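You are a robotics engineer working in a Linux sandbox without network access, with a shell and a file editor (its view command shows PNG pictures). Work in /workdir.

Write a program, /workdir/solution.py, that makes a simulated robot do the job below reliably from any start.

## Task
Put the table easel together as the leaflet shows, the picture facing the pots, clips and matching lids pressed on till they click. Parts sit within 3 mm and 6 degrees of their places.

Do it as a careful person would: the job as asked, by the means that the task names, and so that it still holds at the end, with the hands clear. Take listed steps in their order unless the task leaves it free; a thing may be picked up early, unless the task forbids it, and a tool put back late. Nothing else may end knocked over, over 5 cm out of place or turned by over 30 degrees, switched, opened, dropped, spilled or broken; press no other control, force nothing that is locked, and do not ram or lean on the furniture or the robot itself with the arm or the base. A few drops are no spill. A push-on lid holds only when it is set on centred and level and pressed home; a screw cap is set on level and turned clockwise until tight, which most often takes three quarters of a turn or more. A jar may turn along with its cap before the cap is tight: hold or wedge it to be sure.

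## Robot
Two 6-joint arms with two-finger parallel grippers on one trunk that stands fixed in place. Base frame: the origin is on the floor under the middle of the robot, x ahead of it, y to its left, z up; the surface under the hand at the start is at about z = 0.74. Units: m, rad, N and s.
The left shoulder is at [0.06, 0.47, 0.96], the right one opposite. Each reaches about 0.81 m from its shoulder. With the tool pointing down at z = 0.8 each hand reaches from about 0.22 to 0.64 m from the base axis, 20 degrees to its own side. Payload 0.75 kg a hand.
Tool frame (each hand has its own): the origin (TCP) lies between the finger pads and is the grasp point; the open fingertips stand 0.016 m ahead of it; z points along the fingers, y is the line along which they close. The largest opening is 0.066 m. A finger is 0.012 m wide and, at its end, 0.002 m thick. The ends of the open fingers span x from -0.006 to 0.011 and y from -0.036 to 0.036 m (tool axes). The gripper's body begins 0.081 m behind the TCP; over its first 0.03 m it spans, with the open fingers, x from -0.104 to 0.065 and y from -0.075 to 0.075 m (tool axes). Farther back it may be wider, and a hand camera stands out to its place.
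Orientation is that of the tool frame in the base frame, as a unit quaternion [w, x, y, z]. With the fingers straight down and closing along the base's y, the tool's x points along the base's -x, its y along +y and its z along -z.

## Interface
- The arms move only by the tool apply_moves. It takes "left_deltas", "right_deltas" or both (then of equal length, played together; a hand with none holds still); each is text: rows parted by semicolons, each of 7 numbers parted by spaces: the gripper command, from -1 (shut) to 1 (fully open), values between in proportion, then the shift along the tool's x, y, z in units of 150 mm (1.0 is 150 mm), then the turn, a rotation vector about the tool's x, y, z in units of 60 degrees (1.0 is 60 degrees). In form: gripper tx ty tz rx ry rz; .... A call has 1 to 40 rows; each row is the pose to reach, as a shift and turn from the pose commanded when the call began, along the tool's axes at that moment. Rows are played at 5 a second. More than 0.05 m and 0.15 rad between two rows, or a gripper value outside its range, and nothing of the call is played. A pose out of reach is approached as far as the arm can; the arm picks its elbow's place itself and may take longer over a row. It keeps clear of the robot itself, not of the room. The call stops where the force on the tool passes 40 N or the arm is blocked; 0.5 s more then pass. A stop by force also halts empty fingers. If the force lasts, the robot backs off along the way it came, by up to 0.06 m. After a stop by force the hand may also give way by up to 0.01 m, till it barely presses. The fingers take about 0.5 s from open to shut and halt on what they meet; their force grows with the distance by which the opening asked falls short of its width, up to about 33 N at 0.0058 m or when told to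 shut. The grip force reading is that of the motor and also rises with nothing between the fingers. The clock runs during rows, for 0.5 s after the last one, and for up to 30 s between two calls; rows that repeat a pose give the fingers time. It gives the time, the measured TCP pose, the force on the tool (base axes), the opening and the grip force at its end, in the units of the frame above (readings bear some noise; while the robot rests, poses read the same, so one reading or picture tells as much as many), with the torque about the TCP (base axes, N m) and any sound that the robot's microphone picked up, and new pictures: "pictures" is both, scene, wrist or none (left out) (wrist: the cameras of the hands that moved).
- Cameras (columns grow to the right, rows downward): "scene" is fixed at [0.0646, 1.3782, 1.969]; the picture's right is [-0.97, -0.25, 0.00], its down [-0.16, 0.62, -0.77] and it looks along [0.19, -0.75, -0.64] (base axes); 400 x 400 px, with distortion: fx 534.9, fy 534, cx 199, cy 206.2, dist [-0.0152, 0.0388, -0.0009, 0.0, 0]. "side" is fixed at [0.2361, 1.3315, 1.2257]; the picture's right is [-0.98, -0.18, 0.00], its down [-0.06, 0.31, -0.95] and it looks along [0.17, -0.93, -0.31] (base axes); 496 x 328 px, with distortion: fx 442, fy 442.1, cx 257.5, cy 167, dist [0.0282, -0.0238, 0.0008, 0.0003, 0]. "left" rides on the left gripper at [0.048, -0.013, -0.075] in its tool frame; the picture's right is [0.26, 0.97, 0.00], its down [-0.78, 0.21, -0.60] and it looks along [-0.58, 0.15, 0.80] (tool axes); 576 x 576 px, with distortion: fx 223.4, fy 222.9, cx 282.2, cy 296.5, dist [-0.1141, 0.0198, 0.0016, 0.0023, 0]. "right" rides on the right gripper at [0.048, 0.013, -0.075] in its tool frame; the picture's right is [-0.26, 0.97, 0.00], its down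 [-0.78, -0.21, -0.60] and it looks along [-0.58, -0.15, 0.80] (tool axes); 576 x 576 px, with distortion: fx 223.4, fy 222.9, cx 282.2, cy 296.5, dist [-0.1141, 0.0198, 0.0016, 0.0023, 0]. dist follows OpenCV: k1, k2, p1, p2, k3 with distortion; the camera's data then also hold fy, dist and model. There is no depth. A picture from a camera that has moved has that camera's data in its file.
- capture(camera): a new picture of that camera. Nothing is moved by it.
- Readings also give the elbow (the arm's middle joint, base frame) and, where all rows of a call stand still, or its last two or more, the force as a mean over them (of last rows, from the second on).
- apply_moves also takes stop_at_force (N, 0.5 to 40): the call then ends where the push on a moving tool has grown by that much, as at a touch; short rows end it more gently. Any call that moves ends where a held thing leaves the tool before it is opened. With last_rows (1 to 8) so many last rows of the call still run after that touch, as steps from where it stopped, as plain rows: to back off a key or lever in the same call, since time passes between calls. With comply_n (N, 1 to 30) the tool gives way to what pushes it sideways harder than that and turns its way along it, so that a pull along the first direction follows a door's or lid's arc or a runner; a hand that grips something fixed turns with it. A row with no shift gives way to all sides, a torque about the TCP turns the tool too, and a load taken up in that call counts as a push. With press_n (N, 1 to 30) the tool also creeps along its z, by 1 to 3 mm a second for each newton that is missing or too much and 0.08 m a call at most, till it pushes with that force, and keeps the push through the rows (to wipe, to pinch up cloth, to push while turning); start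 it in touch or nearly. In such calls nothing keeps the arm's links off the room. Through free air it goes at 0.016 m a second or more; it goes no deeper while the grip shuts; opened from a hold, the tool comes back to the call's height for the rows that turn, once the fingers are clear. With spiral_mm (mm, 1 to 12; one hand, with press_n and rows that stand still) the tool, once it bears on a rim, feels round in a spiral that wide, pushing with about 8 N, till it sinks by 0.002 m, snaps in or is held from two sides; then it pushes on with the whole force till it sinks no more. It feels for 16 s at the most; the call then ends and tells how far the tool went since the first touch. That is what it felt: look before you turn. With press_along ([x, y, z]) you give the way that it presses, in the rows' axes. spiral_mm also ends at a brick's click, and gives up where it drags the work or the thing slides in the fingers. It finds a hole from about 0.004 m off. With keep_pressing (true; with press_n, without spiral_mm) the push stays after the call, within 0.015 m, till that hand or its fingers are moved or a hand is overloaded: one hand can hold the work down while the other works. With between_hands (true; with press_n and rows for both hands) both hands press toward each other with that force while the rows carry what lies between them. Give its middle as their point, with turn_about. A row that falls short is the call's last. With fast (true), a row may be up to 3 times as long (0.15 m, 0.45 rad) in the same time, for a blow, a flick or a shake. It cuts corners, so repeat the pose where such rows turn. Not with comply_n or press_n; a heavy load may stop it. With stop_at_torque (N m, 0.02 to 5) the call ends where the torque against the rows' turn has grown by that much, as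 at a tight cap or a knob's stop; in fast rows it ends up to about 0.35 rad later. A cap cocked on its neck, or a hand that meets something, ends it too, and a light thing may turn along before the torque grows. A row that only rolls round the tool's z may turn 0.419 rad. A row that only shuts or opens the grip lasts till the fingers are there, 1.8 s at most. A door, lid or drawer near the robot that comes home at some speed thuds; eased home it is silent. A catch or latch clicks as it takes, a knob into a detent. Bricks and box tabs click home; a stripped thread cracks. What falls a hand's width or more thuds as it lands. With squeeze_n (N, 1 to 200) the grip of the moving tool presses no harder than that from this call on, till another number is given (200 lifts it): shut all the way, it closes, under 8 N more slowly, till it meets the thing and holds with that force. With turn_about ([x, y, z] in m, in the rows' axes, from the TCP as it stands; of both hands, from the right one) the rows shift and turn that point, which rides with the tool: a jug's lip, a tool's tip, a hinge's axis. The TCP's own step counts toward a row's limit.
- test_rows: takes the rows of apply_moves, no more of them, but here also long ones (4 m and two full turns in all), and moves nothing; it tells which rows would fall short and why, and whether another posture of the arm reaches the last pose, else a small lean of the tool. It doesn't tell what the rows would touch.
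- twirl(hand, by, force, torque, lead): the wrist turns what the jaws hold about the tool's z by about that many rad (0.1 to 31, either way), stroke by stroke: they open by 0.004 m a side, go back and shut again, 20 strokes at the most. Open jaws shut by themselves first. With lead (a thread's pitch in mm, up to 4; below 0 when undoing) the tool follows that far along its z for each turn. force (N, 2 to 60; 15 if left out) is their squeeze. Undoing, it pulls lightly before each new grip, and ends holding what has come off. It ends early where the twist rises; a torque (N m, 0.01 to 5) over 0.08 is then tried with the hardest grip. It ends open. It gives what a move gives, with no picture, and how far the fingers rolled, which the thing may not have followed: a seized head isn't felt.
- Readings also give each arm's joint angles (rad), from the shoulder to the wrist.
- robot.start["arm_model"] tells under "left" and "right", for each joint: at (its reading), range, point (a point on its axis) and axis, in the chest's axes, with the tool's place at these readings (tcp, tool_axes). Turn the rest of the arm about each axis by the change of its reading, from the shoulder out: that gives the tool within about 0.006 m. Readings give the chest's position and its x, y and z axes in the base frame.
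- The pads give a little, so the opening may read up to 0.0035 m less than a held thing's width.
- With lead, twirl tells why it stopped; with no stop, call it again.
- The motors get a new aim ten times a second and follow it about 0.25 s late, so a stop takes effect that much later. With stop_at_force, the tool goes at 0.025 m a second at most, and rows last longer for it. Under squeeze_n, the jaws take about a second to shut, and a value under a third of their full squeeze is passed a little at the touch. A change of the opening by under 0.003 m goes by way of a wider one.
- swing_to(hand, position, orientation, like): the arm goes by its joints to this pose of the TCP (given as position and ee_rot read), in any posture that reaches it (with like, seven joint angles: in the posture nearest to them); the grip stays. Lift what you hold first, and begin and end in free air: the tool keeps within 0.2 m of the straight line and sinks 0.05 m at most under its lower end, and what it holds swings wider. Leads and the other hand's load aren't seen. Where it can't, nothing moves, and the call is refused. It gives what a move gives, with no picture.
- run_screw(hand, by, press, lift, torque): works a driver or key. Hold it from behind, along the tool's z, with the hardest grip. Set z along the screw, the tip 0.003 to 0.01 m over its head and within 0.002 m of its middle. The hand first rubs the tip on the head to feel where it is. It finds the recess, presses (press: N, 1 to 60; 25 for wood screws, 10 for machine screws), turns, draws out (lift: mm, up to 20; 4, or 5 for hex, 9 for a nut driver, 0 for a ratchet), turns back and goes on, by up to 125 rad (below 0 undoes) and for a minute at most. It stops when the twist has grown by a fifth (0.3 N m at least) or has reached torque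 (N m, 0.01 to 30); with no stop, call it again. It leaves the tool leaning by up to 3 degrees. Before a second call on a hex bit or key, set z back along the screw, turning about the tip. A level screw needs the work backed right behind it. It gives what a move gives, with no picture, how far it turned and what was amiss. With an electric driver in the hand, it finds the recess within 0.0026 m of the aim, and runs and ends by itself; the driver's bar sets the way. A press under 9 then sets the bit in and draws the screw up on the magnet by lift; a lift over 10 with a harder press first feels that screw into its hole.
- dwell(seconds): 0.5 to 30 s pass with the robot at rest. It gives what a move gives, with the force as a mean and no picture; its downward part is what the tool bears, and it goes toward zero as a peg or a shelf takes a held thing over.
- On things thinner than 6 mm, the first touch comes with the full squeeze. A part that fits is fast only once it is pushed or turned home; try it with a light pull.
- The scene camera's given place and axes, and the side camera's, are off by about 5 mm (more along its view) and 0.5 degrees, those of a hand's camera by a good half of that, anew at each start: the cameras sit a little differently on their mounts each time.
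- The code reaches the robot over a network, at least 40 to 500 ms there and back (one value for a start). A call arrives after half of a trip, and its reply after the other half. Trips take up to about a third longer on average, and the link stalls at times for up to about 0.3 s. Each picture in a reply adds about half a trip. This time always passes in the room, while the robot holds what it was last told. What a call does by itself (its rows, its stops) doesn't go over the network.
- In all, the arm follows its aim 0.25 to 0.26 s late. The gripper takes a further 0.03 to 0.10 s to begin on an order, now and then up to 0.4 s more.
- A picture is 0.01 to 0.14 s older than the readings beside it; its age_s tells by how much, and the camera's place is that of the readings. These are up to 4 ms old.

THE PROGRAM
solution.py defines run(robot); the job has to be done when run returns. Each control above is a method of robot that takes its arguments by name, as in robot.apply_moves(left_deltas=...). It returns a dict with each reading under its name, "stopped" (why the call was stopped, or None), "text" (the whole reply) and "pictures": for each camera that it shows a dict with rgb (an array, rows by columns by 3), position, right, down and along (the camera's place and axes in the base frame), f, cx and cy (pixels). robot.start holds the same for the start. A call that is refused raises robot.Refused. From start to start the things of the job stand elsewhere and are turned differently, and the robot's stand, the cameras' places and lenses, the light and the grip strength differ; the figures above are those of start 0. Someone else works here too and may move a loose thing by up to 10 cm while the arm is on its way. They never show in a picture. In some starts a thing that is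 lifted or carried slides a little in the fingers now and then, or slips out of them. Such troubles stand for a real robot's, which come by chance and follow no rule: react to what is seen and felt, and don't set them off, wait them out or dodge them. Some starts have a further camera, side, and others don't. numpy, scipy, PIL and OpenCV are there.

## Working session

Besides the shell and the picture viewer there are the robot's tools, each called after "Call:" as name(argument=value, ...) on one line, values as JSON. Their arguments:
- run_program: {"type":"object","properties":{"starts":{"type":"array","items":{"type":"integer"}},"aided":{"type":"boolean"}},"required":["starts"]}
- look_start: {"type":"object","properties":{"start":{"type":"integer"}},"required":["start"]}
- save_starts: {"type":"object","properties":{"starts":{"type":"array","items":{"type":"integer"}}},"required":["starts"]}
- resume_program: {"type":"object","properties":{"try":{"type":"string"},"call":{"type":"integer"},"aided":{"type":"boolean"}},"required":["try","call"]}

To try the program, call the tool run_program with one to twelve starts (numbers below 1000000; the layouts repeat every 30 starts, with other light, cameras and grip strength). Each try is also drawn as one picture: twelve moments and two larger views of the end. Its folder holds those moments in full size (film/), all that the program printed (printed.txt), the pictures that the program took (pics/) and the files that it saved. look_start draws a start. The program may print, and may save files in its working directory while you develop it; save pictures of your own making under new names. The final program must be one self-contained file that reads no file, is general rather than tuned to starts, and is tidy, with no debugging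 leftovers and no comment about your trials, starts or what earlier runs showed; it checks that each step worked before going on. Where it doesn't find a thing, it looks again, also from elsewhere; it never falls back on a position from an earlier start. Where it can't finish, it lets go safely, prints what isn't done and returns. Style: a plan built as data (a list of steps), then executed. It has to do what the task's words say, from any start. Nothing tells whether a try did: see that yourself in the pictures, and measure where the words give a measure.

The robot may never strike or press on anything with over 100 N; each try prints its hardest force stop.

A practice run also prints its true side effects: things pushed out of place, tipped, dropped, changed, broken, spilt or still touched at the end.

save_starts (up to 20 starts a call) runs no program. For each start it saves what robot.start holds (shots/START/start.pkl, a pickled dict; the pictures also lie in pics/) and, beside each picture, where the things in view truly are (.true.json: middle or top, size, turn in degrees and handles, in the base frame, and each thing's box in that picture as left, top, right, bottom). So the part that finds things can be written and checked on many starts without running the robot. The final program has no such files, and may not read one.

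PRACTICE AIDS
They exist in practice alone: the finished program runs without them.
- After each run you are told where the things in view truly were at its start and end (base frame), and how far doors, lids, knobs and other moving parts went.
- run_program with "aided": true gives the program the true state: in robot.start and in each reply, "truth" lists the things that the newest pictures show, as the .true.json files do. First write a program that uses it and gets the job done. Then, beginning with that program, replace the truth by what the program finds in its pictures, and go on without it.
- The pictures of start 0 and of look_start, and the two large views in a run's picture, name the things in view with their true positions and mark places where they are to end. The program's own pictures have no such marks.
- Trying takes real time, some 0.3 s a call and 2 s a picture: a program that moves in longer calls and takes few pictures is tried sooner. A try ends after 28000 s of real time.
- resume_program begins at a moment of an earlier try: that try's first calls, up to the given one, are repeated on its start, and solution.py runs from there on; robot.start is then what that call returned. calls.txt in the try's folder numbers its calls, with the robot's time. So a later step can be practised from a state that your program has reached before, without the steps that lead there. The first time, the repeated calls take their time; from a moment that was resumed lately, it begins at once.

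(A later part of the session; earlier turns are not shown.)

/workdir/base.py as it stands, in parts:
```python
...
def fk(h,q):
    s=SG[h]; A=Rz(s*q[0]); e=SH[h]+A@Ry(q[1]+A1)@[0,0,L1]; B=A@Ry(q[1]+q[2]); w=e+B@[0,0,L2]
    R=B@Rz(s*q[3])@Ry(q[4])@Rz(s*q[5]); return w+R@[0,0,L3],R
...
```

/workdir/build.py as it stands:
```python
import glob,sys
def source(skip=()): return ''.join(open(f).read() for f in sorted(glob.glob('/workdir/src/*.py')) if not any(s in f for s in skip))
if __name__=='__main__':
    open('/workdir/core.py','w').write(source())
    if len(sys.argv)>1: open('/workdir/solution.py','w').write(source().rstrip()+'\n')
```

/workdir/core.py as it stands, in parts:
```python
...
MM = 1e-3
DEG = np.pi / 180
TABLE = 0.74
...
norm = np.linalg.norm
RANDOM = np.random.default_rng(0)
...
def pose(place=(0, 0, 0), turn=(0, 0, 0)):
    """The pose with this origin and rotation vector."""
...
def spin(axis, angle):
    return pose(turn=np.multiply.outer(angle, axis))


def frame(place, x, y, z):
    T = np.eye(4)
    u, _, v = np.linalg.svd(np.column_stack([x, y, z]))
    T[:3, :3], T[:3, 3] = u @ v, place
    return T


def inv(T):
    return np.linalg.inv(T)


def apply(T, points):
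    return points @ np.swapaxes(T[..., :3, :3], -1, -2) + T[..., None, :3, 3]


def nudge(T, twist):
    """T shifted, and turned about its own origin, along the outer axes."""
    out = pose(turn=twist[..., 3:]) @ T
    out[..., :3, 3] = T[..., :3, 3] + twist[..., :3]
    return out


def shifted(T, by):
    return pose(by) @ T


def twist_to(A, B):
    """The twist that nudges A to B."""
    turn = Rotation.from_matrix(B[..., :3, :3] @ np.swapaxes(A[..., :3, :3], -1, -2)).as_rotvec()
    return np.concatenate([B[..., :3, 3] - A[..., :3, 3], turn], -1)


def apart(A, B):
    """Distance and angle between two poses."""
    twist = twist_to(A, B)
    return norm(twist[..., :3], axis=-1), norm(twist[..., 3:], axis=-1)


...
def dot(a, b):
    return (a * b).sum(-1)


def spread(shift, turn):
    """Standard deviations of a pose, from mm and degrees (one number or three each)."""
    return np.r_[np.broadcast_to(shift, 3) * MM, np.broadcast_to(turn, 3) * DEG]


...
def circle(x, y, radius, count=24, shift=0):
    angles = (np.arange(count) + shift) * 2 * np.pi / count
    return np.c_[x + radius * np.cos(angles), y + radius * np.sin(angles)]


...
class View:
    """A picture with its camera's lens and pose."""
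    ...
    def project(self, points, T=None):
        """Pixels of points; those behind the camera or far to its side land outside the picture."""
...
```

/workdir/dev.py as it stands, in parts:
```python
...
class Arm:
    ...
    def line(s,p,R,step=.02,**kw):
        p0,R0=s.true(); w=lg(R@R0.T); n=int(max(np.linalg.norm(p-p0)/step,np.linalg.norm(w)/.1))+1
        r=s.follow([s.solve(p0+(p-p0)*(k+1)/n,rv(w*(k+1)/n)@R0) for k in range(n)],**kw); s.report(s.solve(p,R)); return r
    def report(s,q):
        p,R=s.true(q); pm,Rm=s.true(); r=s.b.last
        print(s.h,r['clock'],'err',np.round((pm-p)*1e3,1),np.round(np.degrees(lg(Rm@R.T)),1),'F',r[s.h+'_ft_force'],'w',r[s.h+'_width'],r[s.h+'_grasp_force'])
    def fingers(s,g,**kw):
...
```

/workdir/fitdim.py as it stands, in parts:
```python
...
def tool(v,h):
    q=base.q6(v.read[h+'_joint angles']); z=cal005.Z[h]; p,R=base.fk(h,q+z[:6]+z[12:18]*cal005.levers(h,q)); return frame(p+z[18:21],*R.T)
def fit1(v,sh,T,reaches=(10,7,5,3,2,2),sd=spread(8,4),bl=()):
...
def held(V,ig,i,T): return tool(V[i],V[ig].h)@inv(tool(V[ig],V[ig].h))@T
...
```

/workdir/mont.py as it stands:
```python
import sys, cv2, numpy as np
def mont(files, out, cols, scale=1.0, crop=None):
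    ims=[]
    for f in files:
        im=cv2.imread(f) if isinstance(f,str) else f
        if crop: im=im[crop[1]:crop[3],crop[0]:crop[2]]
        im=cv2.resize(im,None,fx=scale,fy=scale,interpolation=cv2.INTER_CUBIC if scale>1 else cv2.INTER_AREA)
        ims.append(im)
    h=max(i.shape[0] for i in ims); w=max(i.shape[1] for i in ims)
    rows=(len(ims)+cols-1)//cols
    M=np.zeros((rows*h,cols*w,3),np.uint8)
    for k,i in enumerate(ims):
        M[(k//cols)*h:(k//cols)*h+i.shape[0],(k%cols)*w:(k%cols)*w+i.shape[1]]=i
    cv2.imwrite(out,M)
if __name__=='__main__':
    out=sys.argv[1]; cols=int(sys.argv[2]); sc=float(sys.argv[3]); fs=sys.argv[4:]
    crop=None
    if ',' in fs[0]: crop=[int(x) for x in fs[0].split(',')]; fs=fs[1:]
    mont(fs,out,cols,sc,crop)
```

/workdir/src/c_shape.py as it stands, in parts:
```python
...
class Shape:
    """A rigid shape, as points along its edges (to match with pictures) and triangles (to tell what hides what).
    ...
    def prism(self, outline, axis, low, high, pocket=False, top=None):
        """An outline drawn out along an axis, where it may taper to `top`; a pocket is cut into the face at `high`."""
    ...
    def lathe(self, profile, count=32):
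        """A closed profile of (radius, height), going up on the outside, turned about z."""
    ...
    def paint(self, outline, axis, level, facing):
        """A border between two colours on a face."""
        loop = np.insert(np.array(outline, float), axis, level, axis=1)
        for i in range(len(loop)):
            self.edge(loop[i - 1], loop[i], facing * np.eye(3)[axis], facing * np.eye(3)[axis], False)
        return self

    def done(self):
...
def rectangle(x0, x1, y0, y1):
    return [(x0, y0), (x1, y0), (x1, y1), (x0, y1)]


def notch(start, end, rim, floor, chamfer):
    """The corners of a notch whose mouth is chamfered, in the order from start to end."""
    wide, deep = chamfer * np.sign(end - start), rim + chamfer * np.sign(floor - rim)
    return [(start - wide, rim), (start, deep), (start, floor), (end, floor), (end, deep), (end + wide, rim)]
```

View /workdir/v/a.png

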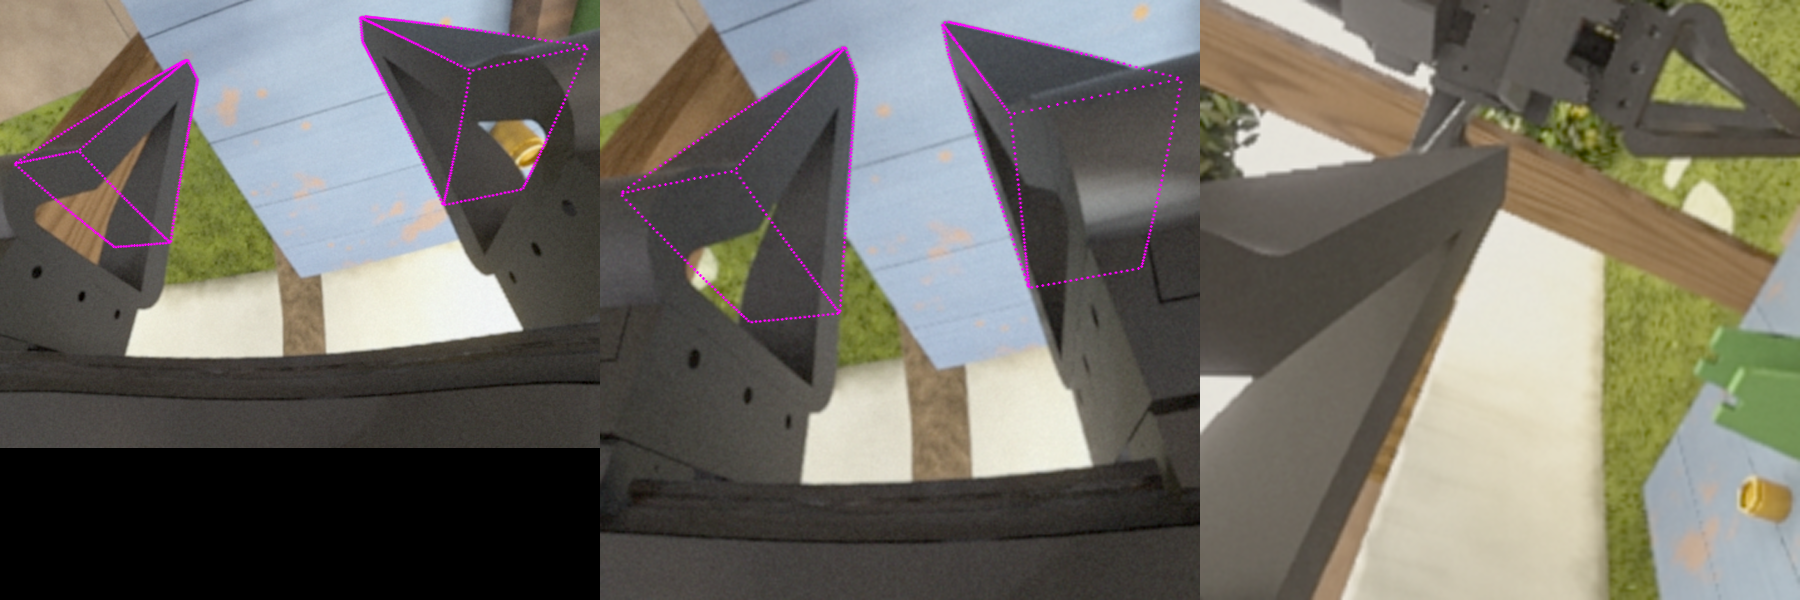

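```bash
cd /workdir
cat > src/b_kin.py <<'EOF'
# ---------------------------------------------------------------- the arms' kinematics

UPPER_ARM, FOREARM, HAND = np.hypot(0.3, 0.05955), 0.3, 0.1998
ELBOW_BEND = np.arctan2(0.05955, 0.3)
LOWEST = np.array([-2.9, -1.6, 0.2, -2.3, 0.22, -2.9])
HIGHEST = np.array([2.9, 1.15, 2.9, 2.3, 2.08, 2.9])
REACH = 0.585


def turned(axis, angle):
    """Like spin about a base axis, but quicker for many angles."""
    T = np.zeros(np.shape(angle) + (4, 4)) + np.eye(4)
    i, j = (axis + 1) % 3, (axis + 2) % 3
    T[..., i, i] = T[..., j, j] = np.cos(angle)
    T[..., j, i] = np.sin(angle)
    T[..., i, j] = -np.sin(angle)
    return T


class Chain:
    """An ideal arm. Joint angles are the six that move; they may be stacked."""

    def __init__(self, side):
        self.side = side
        self.shoulder = np.array([0.06, 0.47 * side, 0.96])

    def links(self, q):
        """Poses of the turret, the forearm (at the elbow), the wrist and the tool."""
        q = np.moveaxis(q, -1, 0)
        turret = shifted(turned(2, -self.side * q[0]), self.shoulder)
        forearm = turret @ turned(1, q[1] + ELBOW_BEND) @ shifted(turned(1, q[2] - ELBOW_BEND), Z * UPPER_ARM)
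        wrist = forearm @ shifted(turned(2, -self.side * q[3]), Z * FOREARM)
        return turret, forearm, wrist, wrist @ turned(1, q[4]) @ shifted(turned(2, -self.side * q[5]), Z * HAND)

    def tool(self, q):
        return self.links(q)[3]

    def stretch(self, T):
        return norm(T[..., :3, 3] - T[..., :3, 2] * HAND - self.shoulder, axis=-1)

    def joints(self, T):
        x, y, z = np.moveaxis(T[..., :3, 3] - T[..., :3, 2] * HAND - self.shoulder, -1, 0)
        span = self.stretch(T)
        corner = lambda near, far: np.arccos(np.clip((near ** 2 + span ** 2 - far ** 2) / (2 * near * span), -1, 1))
        heading, slope = np.arctan2(y, x), np.arctan2(np.hypot(x, y), z)
        lift, fore = slope - corner(UPPER_ARM, FOREARM) - ELBOW_BEND, slope + corner(FOREARM, UPPER_ARM)
        M = turned(1, -fore) @ turned(2, -heading) @ T
        return np.stack([-self.side * heading, lift, fore - lift, -self.side * np.arctan2(M[..., 1, 2], M[..., 0, 2]),
                         np.arccos(np.clip(M[..., 2, 2], -1, 1)), -self.side * np.arctan2(M[..., 2, 1], -M[..., 2, 0])], -1)

    def levers(self, q):
        """The lever with which the arm's weight loads each joint."""
        turret, forearm, wrist, tool = self.links(q)
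        elbow, joint, hand = forearm[..., :3, 3], wrist[..., :3, 3], wrist[..., :3, 3] + 0.09 * tool[..., :3, 2]
        ahead, moment = turret[..., :3, 0], np.cross(Z, hand - joint)
        out = np.zeros(np.shape(q))
        out[..., 1] = dot(0.4 * elbow + 0.3 * joint + 0.3 * hand - self.shoulder, ahead)
        out[..., 2] = dot((joint + hand) / 2 - elbow, ahead)
        out[..., 3] = -self.side * dot(moment, wrist[..., :3, 2])
        out[..., 4] = dot(moment, wrist[..., :3, 1])
        return out

    def rest_offset(self, q, direction):
        """Where soft joints with friction come to rest, relative to their command, after moving in a direction."""
        levers = self.levers(q)
        middle = [0, 0.006, 0.007, 0, 0.0005, -0.0007] + levers * [0, 0.05, 0, 0.09, 0.03, 0]
        return middle - direction * ([0.003, 0.010, 0.009, 0.004, 0.0055, 0.0042] + levers * [0, 0.03, 0, 0, 0, 0])


EOF
python3 build.py; cat > t1.py <<'EOF'
from core import *
import base,cal005
for h,s in(('left',1),('right',-1)):
    c=Chain(s); q=np.array([.5,.2,1.4,.6,1.1,-.7]); T=c.tool(q); p,R=base.fk(h,q); print(abs(T[:3,3]-p).max(),abs(T[:3,:3]-R).max(),abs(c.joints(T)-q).max(),abs(c.levers(q)-cal005.levers(h,q)).max(),c.levers(np.array([q,q])).shape)
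EOF
python3 t1.py
cat > solution.py <<'EOF'
import sys,os,pickle
sys.path.insert(0,'/workdir')
from core import *
DOWN=spin(Y,np.pi)
def quat(T): return np.roll(Rotation.from_matrix(T[:3,:3]).as_quat(),1).tolist()
def run(robot):
    out=[]; C={'left':Chain(1),'right':Chain(-1)}
    def swing(h,T): return robot.swing_to(hand=h,position=T[:3,3].tolist(),orientation=quat(T),like=np.insert(C[h].joints(T),2,0).tolist())
    for h in C: swing(h,pose([.33,C[h].side*.5,1.08])@DOWN)
    T0=pose([.35,-.2,1.0])@DOWN; swing('right',T0); n=0
    while n<260:
        p=RANDOM.uniform([.12,-.6,.76],[.36,.2,.95]); d=p[:2]-[.06,-.47]
        T=pose(p)@spin(Z,np.arctan2(d[1],d[0])+RANDOM.uniform(-1,1))@spin(Y,-RANDOM.uniform(0,.9))@DOWN@spin(Z,RANDOM.uniform(-1,1)); q=C['right'].joints(T)
        if C['right'].stretch(T)>.57 or (q<LOWEST).any() or (q>HIGHEST).any(): continue
        n+=1; D=inv(T0)@T
        r=robot.test_rows(right_deltas=' '.join('%.5f'%x for x in [1,*(D[:3,3]/.15),*(Rotation.from_matrix(D[:3,:3]).as_rotvec()/(np.pi/3))]))
        out.append((T,r['text']))
    pickle.dump(out,open('probe.pkl','wb'))
EOF
```

```text
5.551115123125783e-17 2.7755575615628914e-16 4.440892098500626e-16 5.551115123125783e-17 (2, 6)
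5.551115123125783e-17 2.7755575615628914e-16 4.440892098500626e-16 5.551115123125783e-17 (2, 6)
```

Call:
run_program(starts=[0], aided=true)

```text
start 0: the program ran to its end; ended at 129 s after 263 calls; force stops 0; side effects: none; picture: runs/011_start0/film.png
truly, at the start (base frame, m): easel base middle [0.438, 0.041, 0.75], turned -92.0 degrees; green easel side middle [0.505, -0.204, 0.833], turned -89.0 degrees; green easel side middle [0.507, -0.274, 0.833], turned -89.0 degrees; orange cross rail middle [0.29, 0.259, 0.757], turned -85.0 degrees; orange cross rail middle [0.551, 0.375, 0.757], turned 119.0 degrees; picture board middle [0.511, 0.344, 0.828], turned -73.0 degrees; yellow paint pot middle [0.671, -0.292, 0.762], turned 22.0 degrees; red paint pot middle [0.412, -0.136, 0.762], turned 108.0 degrees; brown paint pot middle [0.389, -0.249, 0.762], turned -18.0 degrees; black picture clip middle [0.614, 0.217, 0.755], turned -111.0 degrees; black picture clip middle [0.372, 0.461, 0.755], turned -168.0 degrees; yellow pot lid middle [0.221, 0.157, 0.746], turned -146.0 degrees; red pot lid middle [0.267, 0.013, 0.746], turned 0.0 degrees; brown pot lid middle [0.28, -0.119, 0.746], turned -168.0 degrees; slotted rest middle [0.461, 0.329, 0.753], turned -73.0 degrees; slotted block middle [0.517, -0.239, 0.755], turned -89.0 degrees
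truly, at the end (base frame, m): easel base middle [0.438, 0.041, 0.75], turned -92.0 degrees; green easel side middle [0.505, -0.204, 0.833], turned -89.0 degrees; green easel side middle [0.507, -0.274, 0.833], turned -89.0 degrees; orange cross rail middle [0.29, 0.259, 0.757], turned -85.0 degrees; orange cross rail middle [0.551, 0.375, 0.757], turned 119.0 degrees; picture board middle [0.511, 0.344, 0.828], turned -73.0 degrees; yellow paint pot middle [0.671, -0.292, 0.762], turned 22.0 degrees; red paint pot middle [0.412, -0.136, 0.762], turned 108.0 degrees; brown paint pot middle [0.389, -0.249, 0.762], turned -18.0 degrees; black picture clip middle [0.614, 0.217, 0.755], turned -111.0 degrees; black picture clip middle [0.372, 0.461, 0.755], turned -168.0 degrees; yellow pot lid middle [0.221, 0.157, 0.746], turned -146.0 degrees; red pot lid middle [0.267, 0.013, 0.746], turned 0.0 degrees; brown pot lid middle [0.28, -0.119, 0.746], turned -168.0 degrees; slotted block middle [0.517, -0.239, 0.755], turned -89.0 degrees; slotted rest middle [0.461, 0.329, 0.753], turned -73.0 degrees
```

```bash
cd /workdir && cat > t1.py <<'EOF'
from core import *
import pickle,collections,re
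D=pickle.load(open('runs/011_start0/probe.pkl','rb'))
print(collections.Counter(re.sub(r'[-\d.]+','#',t)[:260] for T,t in D).most_common(5))
c=Chain(-1)
body=np.array([(x,y,z) for x in(-.025,.025) for y in(-.075,0,.075) for z in(-.11,-.08)]+[(x,y,z) for x in(-.104,.065) for y in(-.025,.025) for z in(-.12,-.085)]+[(0,0,.016),(0,.036,.016),(0,-.036,.016)]+[(x,y,z) for x in(-.03,.03) for y in(-.03,.03) for z in(-.16,-.2,-.23)])
im=np.full((500,1500,3),255,np.uint8)
for T,t in D:
    bad='body' in t or 'itself' in t; P=apply(T,body); m=P[P[:,0].argmin()]
    if not bad:
        for p in P: cv2.circle(im,(int(700+p[1]*1000),int(450-p[0]*1000)),1,(0,160,0),-1); cv2.circle(im,(int(1100+p[0]*1000),int(450-(p[2]-.7)*1000)),1,(0,160,0),-1)
for T,t in D:
    if 'body' in t or 'itself' in t:
        P=apply(T,body); p=P[P[:,0].argmin()]; cv2.circle(im,(int(700+p[1]*1000),int(450-p[0]*1000)),3,(0,0,255),-1); cv2.circle(im,(int(1100+p[0]*1000),int(450-(p[2]-.7)*1000)),3,(0,0,255),-1)
for k in range(0,40,5): cv2.line(im,(0,450-k*10),(1500,450-k*10),(200,200,200)); cv2.putText(im,str(k),(0,450-k*10),0,.5,0); cv2.line(im,(1100+k*10,0),(1100+k*10,500),(200,200,200))
for k in range(-60,30,10): cv2.line(im,(700+k*10,0),(700+k*10,500),(200,200,200));cv2.putText(im,str(k),(700+k*10,480),0,.5,0)
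cv2.imwrite('v/a.png',im)
EOF
python3 t1.py
```

```text
[('every row is in reach', 199), ("right hand would fall short: row # (row #: the arm would meet the robot's body; short by # m and # rad; no clear posture reaches the last pose from here)", 43), ("right hand would fall short: row # (row #: the arm would meet the robot's body; short by # m and # rad; no clear posture reaches the last pose from here; it does with the tool turned by [#, #, #] rad about the base axes)", 13), ('right hand would fall short: row # (row #: joint # at its end (# is at the shoulder); short by # m and # rad; no clear posture reaches the last pose from here; it does with the tool turned by [#, #, #] rad about the base axes)', 2), ('right hand would fall short: row # (row #: joint # at its end (# is at the shoulder); short by # m and # rad; another posture of the arm reaches the last pose)', 2)]
```

View /workdir/v/a.png

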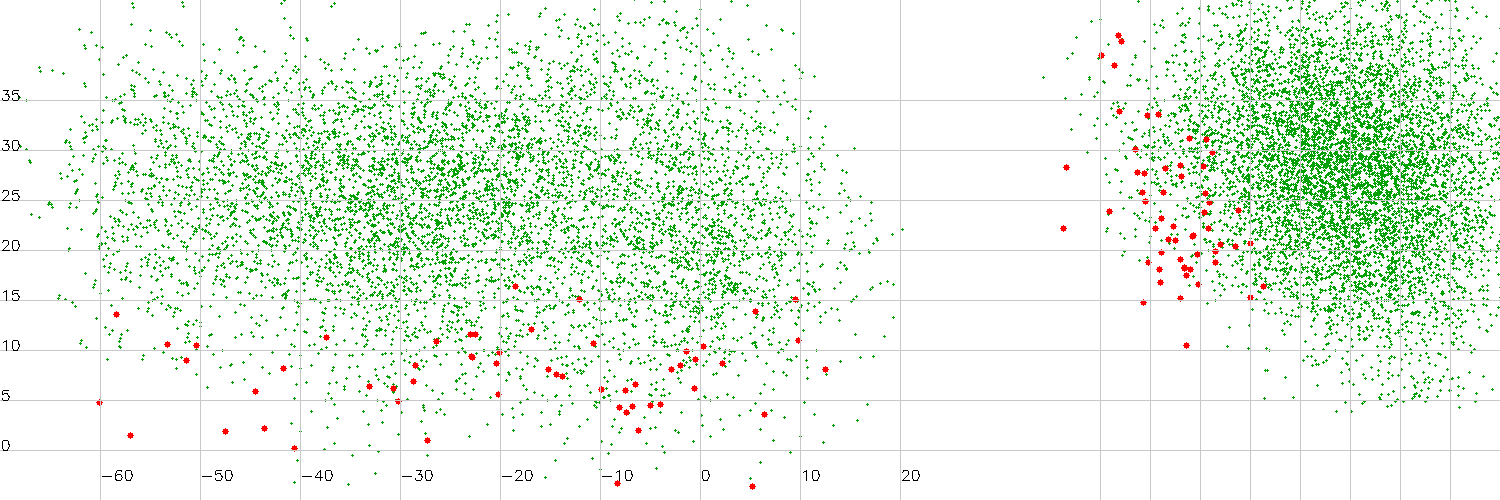

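```bash
cd /workdir && cat > src/d_parts.py <<'EOF'
# ---------------------------------------------------------------- the parts (drawn in mm)

def box(x0, x1, y0, y1, z0, z1, radius=0, tip=0):
    """A box, grown sideways by a radius and tipped about x: its pose, its half sizes and the radius."""
    low, high = np.array([x0, y0, z0]) * MM, np.array([x1, y1, z1]) * MM
    return pose((low + high) / 2, X * tip * DEG), (high - low) / 2, radius * MM


def grips(points, closing, width, angles=range(-90, 91, 10)):
    """Tool poses that pinch these points, from above and leaning to either side, each with the width between the pads."""
    ahead = frame((0, 0, 0), np.cross(closing, -Z), closing, -Z) if abs(closing[2]) < 0.5 else frame((0, 0, 0), X, Z, -Y)
    return [(pose(np.array(point) * MM) @ ahead @ spin(Y, angle * DEG) @ spin(Z, flip) @ pose(-PINCH), width * MM)
            for point in points for angle in angles for flip in (0, np.pi)]


class Kind:
    """What is known of a sort of thing: its shape, its colour, boxes that enclose it, and how it can lie and be held."""

    def __init__(self, name, colour, shape, boxes, turns=1, lying=(), fitting=(), other=()):
        self.name, self.colour, self.shape, self.boxes = name, colour, shape.done(), boxes
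        self.symmetries = spin(Z, np.arange(turns) * 2 * np.pi / turns)
        self.round = turns > 2
        stances = [np.eye(4)] + [pose(turn=np.array(turn) * DEG) for turn in lying]
        self.stances = [shifted(T, Z * (TABLE - apply(T, shape.points)[:, 2].min())) for T in stances]
        self.grips = np.array([T for T, _ in [*fitting, *other]])
        self.widths = np.array([width for _, width in [*fitting, *other]])
        self.fitting = np.arange(len(self.grips)) < len(fitting)
        self.skin = shape.points[shape.ranks < shape.lengths / (12 * MM)]


def finger(sign, width):
    """The blade of a finger and its root, in the tool's frame."""
    section = lambda x0, x1, y0, y1: rectangle(x0, x1, sign * (width / MM / 2 + y0), sign * (width / MM / 2 + y1))
    blade = Shape().prism(section(-22.8, 18.8, 5.7, 26.5), 2, -40, 16, top=section(-2, 7.7, 0, 1.65))
    return blade.done(), Shape().prism(section(-28, 25, 6.5, 27.5), 2, -70, -39).done()


PINCH = np.array([2.8, 0, 11]) * MM
WELLS = {'yellow': -75, 'red': 0, 'brown': 75}
SLOPE = 15 * DEG
ALL_ROUND = range(-180, 180, 15)


def base_shape():
    shape = Shape().prism(rectangle(-130, 130, -102.5, 102.5), 2, 0, 20)
    for x in (-90, 90):
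        shape.prism(rectangle(x - 5, x + 5, 12, 72.6), 2, 6, 20, pocket=True)
    for x in WELLS.values():
        shape.prism(circle(x, -67.5, 21), 2, 8, 20, pocket=True).paint(circle(x, -67.5, 29), 2, 20, 1)
    return shape


def side_shape():
    tab = [(-16.5, 13), (-16.5, 3), (-13.5, 0), (40.4, 0), (43.4, 3), (43.4, 13)]
    top = [(63.5, 13), (50.3, 153), *notch(35.5, 25.4, 153, 140.8, 2), (4.3, 153)]
    foot = [(-26.6, 36.8), *notch(-37.5, -47.6, 36.8, 24.7, 2), (-63.5, 36.8), (-63.5, 13)]
    return Shape().prism(tab + top + foot, 0, -4.5, 4.5)


def rail_shape():
    bottom = [(-110, 0), *notch(-95.1, -84.9, 0, 10, 2), *notch(84.9, 95.1, 0, 10, 2), (110, 0)]
    return Shape().prism(bottom + [(110, 34), (-110, 34)], 1, -4.5, 4.5)


def picture_shape():
    top = [(105, 148), *notch(76, 44.3, 148, 143, 1.8), *notch(-44.3, -76, 148, 143, 1.8), (-105, 148)]
    shape = Shape().prism([(-105, 0), (105, 0)] + top, 1, -3, 3)
    for outline in rectangle(-97.5, 97.5, 9.5, 138.1), circle(-35, 84, 11.5), circle(39, 71.1, 9.1):
        shape.paint(outline, 1, -3, -1)
    return shape


def rest_shape():
    bar = [(-75, 10), (75, 10), (75, 26), *[p for y in (52, 0, -52) for p in notch(y + 5, y - 5, 26, 14, 0.1)], (-75, 26)]
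    return Shape().prism(rectangle(-75, 75, -75, 75), 2, 0, 10).prism(bar, 0, -70, -50).prism(bar, 0, 50, 70)


BASE = Kind('base', 'pale', base_shape(), [box(-130, 130, -102.5, 102.5, 0, 20)])
SIDE = Kind('side', 'green', side_shape(),
            [box(-4.5, 4.5, -63.5, 63.5, 13, 37), box(-4.5, 4.5, -16.5, 43.4, 0, 13), box(-4.5, 4.5, 4, 57, 37, 153),
             box(-4.5, 4.5, -11, 21, 31, 151, tip=-15), box(-4.5, 4.5, 40, 58, 14, 152, tip=5.4)],
            lying=[(0, 90, 0), (0, -90, 0)],
            fitting=grips([(0, 13.5, 80), (0, 13.5, 100), (0, 15, 120)], X, 9),
            other=grips([(0, 45, 60), (0, 35, 115), (0, -5, 35)], X, 9, ALL_ROUND)
            + grips([(0, 25, 130)], Y, 53, ALL_ROUND) + grips([(0, -30, 25)], Z, 24, ALL_ROUND))
RAIL = Kind('rail', 'orange', rail_shape(), [box(-110, 110, -4.5, 4.5, 0, 34)], 2, lying=[(90, 0, 0)],
            fitting=grips([(0, 0, 17)], Y, 9),
            other=grips([(x, 0, 18) for x in (-90, -60, -30, 30, 60, 90)], Y, 9, range(-75, 76, 15))
            + grips([(x, 0, 17) for x in (-60, 0, 60)], Z, 34, ALL_ROUND))
PICTURE = Kind('picture', 'pale', picture_shape(), [box(-105, 105, -3, 3, 0, 148)], lying=[(90, 0, 0), (-90, 0, 0)],
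               fitting=grips([(0, 0, 120), (-25, 0, 120), (25, 0, 120)], Y, 6),
               other=grips([(-75, 0, 110), (75, 0, 110)], Y, 6, range(-120, 121, 15)))
CLIP = Kind('clip', 'grey', Shape().prism([(-9, 0), *notch(-3.4, 3.4, 0, 16, 2.3), (9, 0), (9, 30), (-9, 30)], 0, -15, 15),
            [box(-15, 15, -9, 9, 0, 30)], 2, lying=[(90, 0, 0), (0, 90, 0), (180, 0, 0)],
            fitting=grips([(0, 0, 20)], Y, 18) + grips([(0, 0, 22)], X, 30),
            other=grips([(0, 0, 15)], Y, 18, ALL_ROUND) + grips([(0, 0, 20)], X, 30, ALL_ROUND) + grips([(0, 0, 15)], Z, 30, ALL_ROUND))
POT_SHAPE = Shape().lathe([(0, 0), (20, 0), (20, 35.3), (18, 35.3), (18, 44), (15, 44), (15, 37), (0, 37)])
LID_SHAPE = Shape().lathe([(18.5, 0), (22, 0), (22, 12.6), (7.2, 12.6), (7.2, 9), (18.5, 9)])
POTS = {colour: Kind(colour + ' pot', colour, POT_SHAPE, [box(0, 0, 0, 0, 0, 44, 20)], 24, lying=[(90, 0, 0)],
                     fitting=grips([(0, 0, 25)], Y, 40, range(-60, 61, 5)), other=grips([(0, 0, 18)], Y, 40, ALL_ROUND))
        for colour in WELLS}
LIDS = {colour: Kind(colour + ' lid', colour, LID_SHAPE, [box(0, 0, 0, 0, 0, 12.6, 22)], 24, lying=[(180, 0, 0)],
                     fitting=grips([(0, 0, 8.5)], Y, 44, range(-60, 61, 5)), other=grips([(0, 0, 6.3)], Y, 44, ALL_ROUND))
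        for colour in WELLS}
BLOCK = Kind('slotted block', 'wood', Shape().prism(rectangle(-70, 70, -57.5, 57.5), 2, 0, 30), [box(-70, 70, -57.5, 57.5, 0, 30)], 2)
REST = Kind('slotted rest', 'wood', rest_shape(), [box(-75, 75, -75, 75, 0, 14), box(-70, -50, -75, 75, 0, 26), box(50, 70, -75, 75, 0, 26)], 2)
LEAFLET = Kind('leaflet', 'pale', Shape().prism([(-96.5, 0), (96.5, 0), (30, 265)], 0, -210, 210), [box(-210, 210, -96.5, 96.5, 0, 265)])


class Thing:
    """A thing on the table. Its pose is kept relative to what carries it: a hand, the base, or nothing."""

    def __init__(self, kind, T):
        self.kind, self.carrier, self.relative = kind, None, T

    @property
    def T(self):
        return self.relative if self.carrier is None else self.carrier.T @ self.relative

    @T.setter
    def T(self, T):
        self.relative = T if self.carrier is None else inv(self.carrier.T) @ T

    def ride(self, carrier):
        T, self.carrier = self.T, carrier
        self.T = T

    def boxes(self, T=None):
        T = self.T if T is None else T
        return [(T @ place, half, radius) for place, half, radius in self.kind.boxes]


# ---------------------------------------------------------------- distances

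TABLE_TOP = box(-2000, 2000, -2000, 2000, 0, TABLE / MM)
TRUNK = box(-200, 140, -600, 600, 800, 890)


def distances(points, solid):
    """Signed distances of points from a box."""
    T, half, radius = solid
    over = abs((points - T[:3, 3]) @ T[:3, :3]) - half
    x, y, z = over[..., 0], over[..., 1], over[..., 2]
    flat = np.hypot(np.maximum(x, 0), np.maximum(y, 0)) + np.minimum(np.maximum(x, y), 0) - radius
    return np.hypot(np.maximum(flat, 0), np.maximum(z, 0)) + np.minimum(np.maximum(flat, z), 0)


def clearance(centres, radii, boxes, enough=0.04):
    """For each set of balls, the least distance to any box, up to `enough`."""
    least = np.full(len(centres), enough)
    if len(centres):
        low, high = centres.min(1) - np.max(radii) - enough, centres.max(1) + np.max(radii) + enough
        for solid in boxes:
            middle, extent = solid[0][:3, 3], abs(solid[0][:3, :3]) @ solid[1] + solid[2]
            near = ((low < middle + extent) & (high > middle - extent)).all(1) & (least > -0.02)
            if near.any():
                least[near] = np.minimum(least[near], (distances(centres[near], solid) - radii).min(1))
    return least


def hand_balls(width):
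    """Balls (centre and radius) that fill the gripper, in the tool's frame, for one opening or several."""
    depth = np.array([0, 0.07, 0.15, 0.25, 0.37, 0.5, 0.65, 0.82, 1])[:, None]
    tips, roots = rectangle(-2, 7.7, 0, 1.7) + [(2.8, 0)], rectangle(-23, 21, 5.7, 26.5) + [(0, 5.7)]
    blade = np.vstack([np.r_[tip, 16, 0] + depth * np.r_[np.subtract(root, tip), -56, 0] for tip, root in zip(tips, roots)])
    jaw = np.vstack([blade, [(x, 17, z, 12) for x in (-19, -2, 15) for z in (-48, -66)], [(x, 28, -88, 15) for x in (-12, 12)]]) * MM
    jaw = jaw + np.multiply.outer(width, [[0, 0.5, 0, 0]])
    body = [(x, y, -96, 18) for x in (-12, 12) for y in (-40, -14, 14, 40)] + [(50, y, -93, 19) for y in (-14, 14)]
    body += [(x, y, -104, 22) for x in (-85, -62) for y in (-8, 8)] + [(-55, 0, -138, 22), (0, 0, -130, 42), (0, 0, -170, 36), (0, 0, -205, 40)]
    return np.concatenate([jaw, jaw * [1, -1, 1, 1], np.broadcast_to(np.array(body) * MM, jaw.shape[:-2] + (len(body), 4))], -2)


EOF
python3 build.py; cat > t1.py <<'EOF'
import time; t=time.time()
from fitdim import *
print(time.time()-t,[(k.name,len(k.grips),len(k.shape.points),len(k.shape.weights),len(k.skin)) for k in(BASE,SIDE,RAIL,PICTURE,CLIP,POTS['red'],LIDS['red'],REST)])
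import pickle
D=pickle.load(open('runs/011_start0/probe.pkl','rb')); T=np.array([d[0] for d in D]); bad=np.array(['body' in d[1] for d in D]); Bl=hand_balls(.066); P=apply(T,Bl[:,:3])
res=[]
for x in range(110,200,10):
  for z0 in range(760,880,20):
    for z1 in range(840,980,20):
        if z1<=z0: continue
        c=clearance(P,Bl[:,3],[box(-200,x,-600,600,z0,z1)]); res.append(((bad&(c>0)).sum()*3+(~bad&(c<0)).sum(),(bad&(c>0)).sum(),(~bad&(c<0)).sum(),x,z0,z1))
print(sorted(res)[:6])
ims=[]
for v,h in[(H[7],'right'),(H[9],'right'),(A[14],'left'),(B[19],'left')]:
    im=(255*(v.rgb[...,::-1]/255.)**.6).astype(np.uint8); Bl=hand_balls(v.read[h+'_width']); P=apply(tool(v,h),Bl[:,:3])
    for p,r in zip(P,Bl[:,3]): cv2.circle(im,tuple(v.project(p).astype(int)),int(r/norm(p-v.T[:3,3])*235),(255,0,255))
    ims.append(cv2.resize(im[:380],None,fx=1.4,fy=1.4))
mont(ims,'v/a.png',2)
EOF
python3 t1.py
```

```text
2.9883921146392822 [('base', 0, 1248, 312, 264), ('side', 354, 508, 90, 112), ('rail', 314, 476, 56, 100), ('picture', 182, 914, 60, 197), ('clip', 220, 214, 34, 47), ('red pot', 98, 736, 384, 175), ('red lid', 98, 352, 384, 82), ('slotted rest', 0, 1488, 180, 313)]
[(np.int64(29), np.int64(7), np.int64(8), 180, 760, 840), (np.int64(29), np.int64(7), np.int64(8), 180, 780, 840), (np.int64(29), np.int64(7), np.int64(8), 180, 800, 840), (np.int64(29), np.int64(7), np.int64(8), 180, 820, 840), (np.int64(31), np.int64(9), np.int64(4), 170, 760, 840), (np.int64(31), np.int64(9), np.int64(4), 170, 780, 840)]
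```

View /workdir/v/a.png

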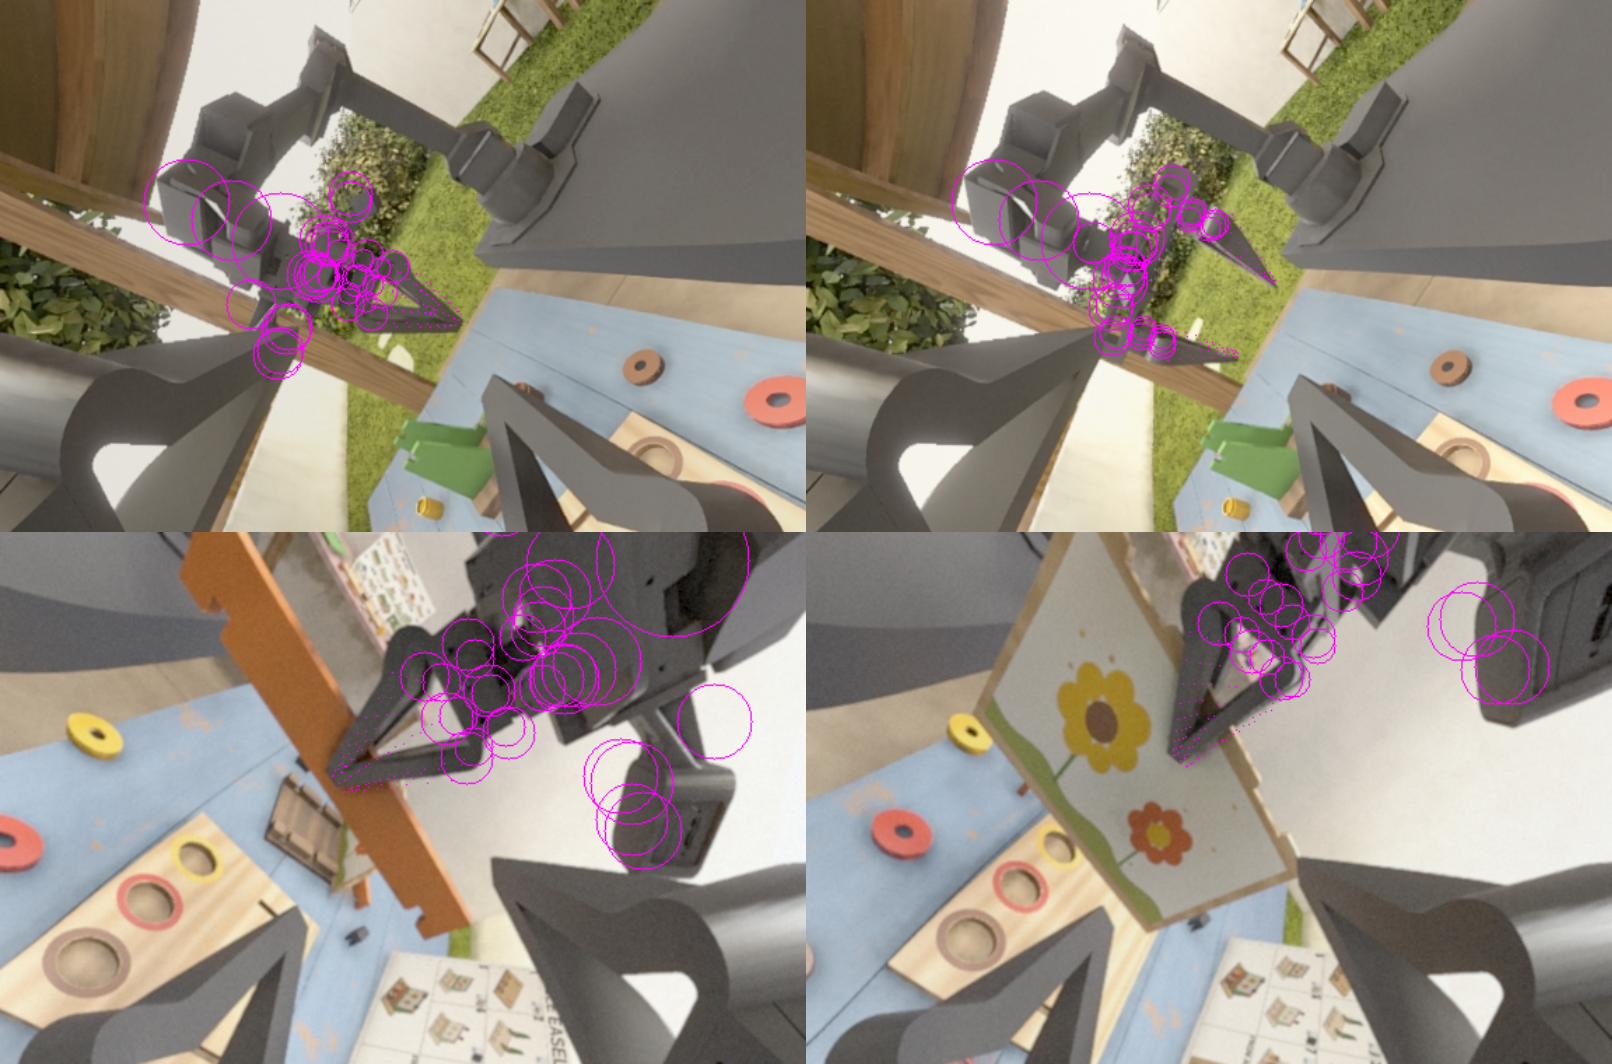

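```bash
cd /workdir && python3 - <<'EOF'
s=open('src/d_parts.py').read()
s=s.replace("""    body = [(x, y, -96, 18) for x in (-12, 12) for y in (-40, -14, 14, 40)] + [(50, y, -93, 19) for y in (-14, 14)]
    body += [(x, y, -104, 22) for x in (-85, -62) for y in (-8, 8)] + [(-55, 0, -138, 22), (0, 0, -130, 42), (0, 0, -170, 36), (0, 0, -205, 40)]
""","""    body = [(x, y, -97, 19) for x in (-17, 12) for y in (-40, -14, 14, 40)] + [(50, y, -93, 19) for y in (-14, 14)]
    body += [(x, y, z, 23) for x, z in ((-92, -116), (-70, -110)) for y in (-8, 8)]
    body += [(-46, 0, -120, 18), (0, 0, -130, 42), (0, 0, -170, 36), (0, 0, -205, 40)]
""")
s=s.replace("TRUNK = box(-200, 140, -600, 600, 800, 890)","TRUNK = [box(-200, 178, -600, 600, 780, 842), box(60, 60, 470, 470, 830, 1000, 85), box(60, 60, -470, -470, 830, 1000, 85)]")
open('src/d_parts.py','w').write(s)
EOF
python3 build.py; cat > t1.py <<'EOF'
from core import *
import pickle
D=pickle.load(open('runs/011_start0/probe.pkl','rb')); T=np.array([d[0] for d in D]); bad=np.array(['body' in d[1] for d in D]); Bl=hand_balls(.066); P=apply(T,Bl[:,:3])
c=clearance(P,Bl[:,3],TRUNK); print(np.sort(c[bad])[::-1][:10].round(3),np.sort(c[~bad])[:12].round(3))
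for k in np.flatnonzero(bad&(c>0)): print(T[k,:3,3].round(2),T[k,:3,2].round(2),D[k][1][70:130])
EOF
python3 t1.py
cat > src/g_arm.py <<'EOF'
# ---------------------------------------------------------------- an arm

OPEN = 0.066
CALIBRATION_SPREAD = np.r_[np.full(6, 3 * DEG), 1e-6, 0.06, 0.06, 0.06, 0.06, 1e-6, spread(6, 0.2), spread(0.5, 0.3)]


class Arm(Chain):
    """An arm with its calibration. Poses are true ones, as far as the calibration knows."""

    def __init__(self, robot, name):
        super().__init__(1 if name == 'left' else -1)
        self.robot, self.name = robot, name
        self.calibration = np.zeros(len(CALIBRATION_SPREAD))
        self.opening, self.load, self.command = OPEN, None, None
        self.note(robot.start)
        self.given_mount = self.mount = inv(self.tool(self.q)) @ self.given_camera(robot.start['pictures'][name])

    @staticmethod
    def given_camera(picture):
        return frame(picture['position'], picture['right'], picture['down'], picture['along'])

    def note(self, reply):
        self.q = np.delete(reply[self.name + '_joint angles'], 2)
        self.width = reply[self.name + '_width']
        self.force = np.array(reply[self.name + '_ft_force'])
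        self.text = reply['text']
        return reply

    def bent(self, q, calibration):
        return q + calibration[:6] + calibration[6:12] * self.levers(q)

    def stand(self, calibration):
        return pose(self.shoulder) @ pose(calibration[12:15], calibration[15:18]) @ pose(-self.shoulder)

    def true(self, q, calibration=None):
        calibration = self.calibration if calibration is None else calibration
        return self.stand(calibration) @ self.tool(self.bent(q, calibration))

    def camera(self, q, calibration=None):
        calibration = self.calibration if calibration is None else calibration
        return self.true(q, calibration) @ pose(calibration[18:21], calibration[21:]) @ self.mount

    @property
    def T(self):
        return self.true(self.q)

    def solve(self, T):
        """The readings at which the tool is truly at T."""
        bent = self.joints(inv(self.stand(self.calibration)) @ T)
        return bent - (self.bent(2 * bent - self.bent(bent, self.calibration), self.calibration) - (2 * bent - self.bent(bent, self.calibration)))

    def ease(self, T):
        """How far within reach and the joints' limits poses are (m; negative beyond), and their joint angles."""
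        q = self.solve(T)
        limits = np.minimum(q - LOWEST, HIGHEST - q).min(-1)
        stretch = np.maximum(self.stretch(self.tool(q)), self.stretch(inv(self.stand(self.calibration)) @ T))
        return np.minimum(REACH - stretch, limits * 0.1), q

    def balls(self, q, width=None):
        """Centres and radii of balls that fill the gripper and the forearm."""
        hand = hand_balls(self.width if width is None else width)
        _, forearm, _, tool = self.links(self.bent(q, self.calibration))
        stand = self.stand(self.calibration)
        centres = [apply(stand @ tool, hand[..., :3]), apply(stand @ forearm, np.outer([0, 0.07, 0.13, 0.19, 0.25], Z))]
        return np.concatenate(centres, -2), np.r_[hand.reshape(-1, *hand.shape[-2:])[0, :, 3], np.full(5, 0.042)]

    def swing(self, q):
        """Goes to joint angles in free air; unlike rows, this does not depend on the pose last commanded."""
        q = q - self.rest_offset(q, 0)
        T = self.tool(q)
        self.note(self.robot.swing_to(hand=self.name, position=T[:3, 3].tolist(), like=np.insert(q, 2, 0).tolist(),
                                      orientation=np.roll(Rotation.from_matrix(T[:3, :3]).as_quat(), 1).tolist()))
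        self.command = T

    def play(self, commands, **options):
        """Plays commanded tool poses as rows. Returns why it was stopped, if it was."""
        for first in range(0, len(commands), 40):
            chunk = commands[first:first + 40]
            steps = twist_to(np.eye(4), inv(self.command) @ chunk) / np.repeat([0.15, np.pi / 3], 3)
            rows = ';'.join(' '.join('%.6f' % value for value in [2 * self.opening / OPEN - 1, *step]) for step in steps)
            reply = self.note(self.robot.apply_moves(**{self.name + '_deltas': rows}, **options))
            self.command = self.tool(self.q) if reply['stopped'] else chunk[-1]
            if reply['stopped']:
                return reply['stopped']

    def follow(self, path, **options):
        """Goes through joint angles, commanding ahead of each by what the joints will trail."""
        aims = path - self.rest_offset(path, np.clip(np.diff(np.vstack([self.q, path]), axis=0) / 0.002, -1, 1))
        commands, last = [], self.joints(self.command)
        for aim in aims:
            distance, angle = apart(self.tool(last), self.tool(aim))
            commands.extend(np.linspace(last, aim, int(max(distance / 0.047, angle / 0.145)) + 2)[1:])
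            last = aim
        return self.play(self.tool(np.array(commands)), **options)

    def between(self, start, end, step=0.04):
        """Joint angles evenly from start (left out) to end, with the tool moving about a step each time."""
        poses = self.tool(np.linspace(start, end, 9))
        distance, angle = apart(poses[:-1], poses[1:])
        return np.linspace(start, end, int(8 * max(distance.max(), angle.max() * 0.31) / step) + 2)[1:]

    def line(self, T, step=0.02, **options):
        """Moves the tool straight to a pose."""
        twist = twist_to(self.T, T)
        count = int(max(norm(twist[:3]), norm(twist[3:]) * 0.2) / step) + 1
        return self.follow(self.solve(nudge(self.T, np.outer(np.arange(1, count + 1) / count, twist))), **options)

    def fingers(self, opening, **options):
        self.opening = min(opening, OPEN)
        return self.play(self.tool(self.q - self.rest_offset(self.q, 0))[None], **options)

    def look(self):
        picture = self.robot.capture(camera=self.name)['pictures'][self.name]
        q = self.joints(self.given_camera(picture) @ inv(self.given_mount))
        view = View(picture, self.camera(q))
        view.arm, view.q, view.width = self, q, self.width
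        return view


EOF
python3 - <<'EOF'
s=open('/workdir/src/g_arm.py').read()
s=s.replace("""        return bent - (self.bent(2 * bent - self.bent(bent, self.calibration), self.calibration) - (2 * bent - self.bent(bent, self.calibration)))
""","""        q = bent - self.calibration[:6]
        return q + bent - self.bent(q, self.calibration)
""")
open('/workdir/src/g_arm.py','w').write(s)
EOF
python3 build.py; cat > t1.py <<'EOF'
from core import *
def aimed(place,heading,lean,roll): return pose(place)@spin(Z,heading*DEG)@spin(Y,np.pi-lean*DEG)@spin(Z,roll*DEG)
SWEEP=[((.33,-.45,1.06),0,5,0),((.55,-.42,1.04),10,20,0),((.52,-.22,1.0),100,25,-30),((.50,-.16,1.06),10,25,0),((.42,-.05,1.0),45,25,75),((.33,-.08,1.06),10,5,0),((.30,-.06,.99),10,38,-70),((.36,-.24,.99),60,40,10)]
c=Chain(-1)
for s in SWEEP:
    T=aimed(*s); print(c.joints(T).round(2),c.stretch(T).round(3))
EOF
python3 t1.py
```

```text
[-0.005 -0.005 -0.007 -0.007 -0.008 -0.008 -0.008 -0.009 -0.009 -0.01 ] [-0.046 -0.035 -0.026 -0.023 -0.022 -0.02  -0.018 -0.013 -0.009 -0.007
 -0.006 -0.004]
[ 0.08 -0.35  1.93 -0.01  1.47  0.08] 0.392
[ 0.09  0.22  1.39  0.03  1.18 -0.09] 0.502
[ 0.34  0.53  1.06  0.43  1.48 -1.96] 0.55
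[ 0.69  0.37  1.12 -0.22  1.27  0.54] 0.542
[ 0.88  0.4   1.28 -0.04  1.03  1.41] 0.519
[ 0.99  0.37  1.06 -0.06  1.65  0.81] 0.551
[ 1.27  0.21  1.68 -0.69  1.03  0.18] 0.448
[ 0.47 -0.23  2.22  0.63  0.64 -0.82] 0.321
```

```bash
cd /workdir && python3 -c "
import pickle,numpy as np
P=np.array([[pickle.load(open(f'shots/{s}/start.pkl','rb'))[h+'_position'] for h in('left','right')] for s in range(30)]); print(P.min(0),P.max(0))"
cat > solution.py <<'EOF'
import sys,os,pickle
sys.path.insert(0,'/workdir')
from core import *
def aimed(place,heading,lean,roll): return pose(place)@spin(Z,heading*DEG)@spin(Y,np.pi-lean*DEG)@spin(Z,roll*DEG)
SWEEP=[((.33,-.45,1.06),0,5,0),((.55,-.42,1.04),10,20,0),((.52,-.22,1.0),100,25,-30),((.50,-.16,1.06),10,25,0),((.42,-.05,1.0),45,25,75),((.33,-.08,1.06),10,5,0),((.30,-.06,.99),10,38,-70),((.36,-.24,.99),60,40,10)]
def run(robot):
    arms=[Arm(robot,h) for h in('right','left')]; out=[]
    Q={a:[a.solve(aimed(np.array(p)*[1,-a.side,1],-a.side*h,l,-a.side*r)) for p,h,l,r in SWEEP] for a in arms}
    for a in arms: a.swing(Q[a][0])
    for a,o in (arms,arms[::-1]):
        for k,q in enumerate(Q[a]):
            if k: a.follow(a.between(a.q,q))
            v=a.look(); out.append((a.name,v.q,a.q,o.q))
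        a.follow(a.between(a.q,Q[a][0]))
    st={k:v for k,v in robot.start.items() if k!='pictures'}; st['pictures']={h:{k:v for k,v in p.items() if k!='rgb'} for h,p in robot.start['pictures'].items()}
    pickle.dump((st,out),open('survey.pkl','wb'))
EOF
```

```text
[[ 0.2812  0.0394  0.9539]
 [ 0.2686 -0.7568  0.9782]] [[ 0.4151  0.2713  1.0843]
 [ 0.4563 -0.0259  1.0851]]
```

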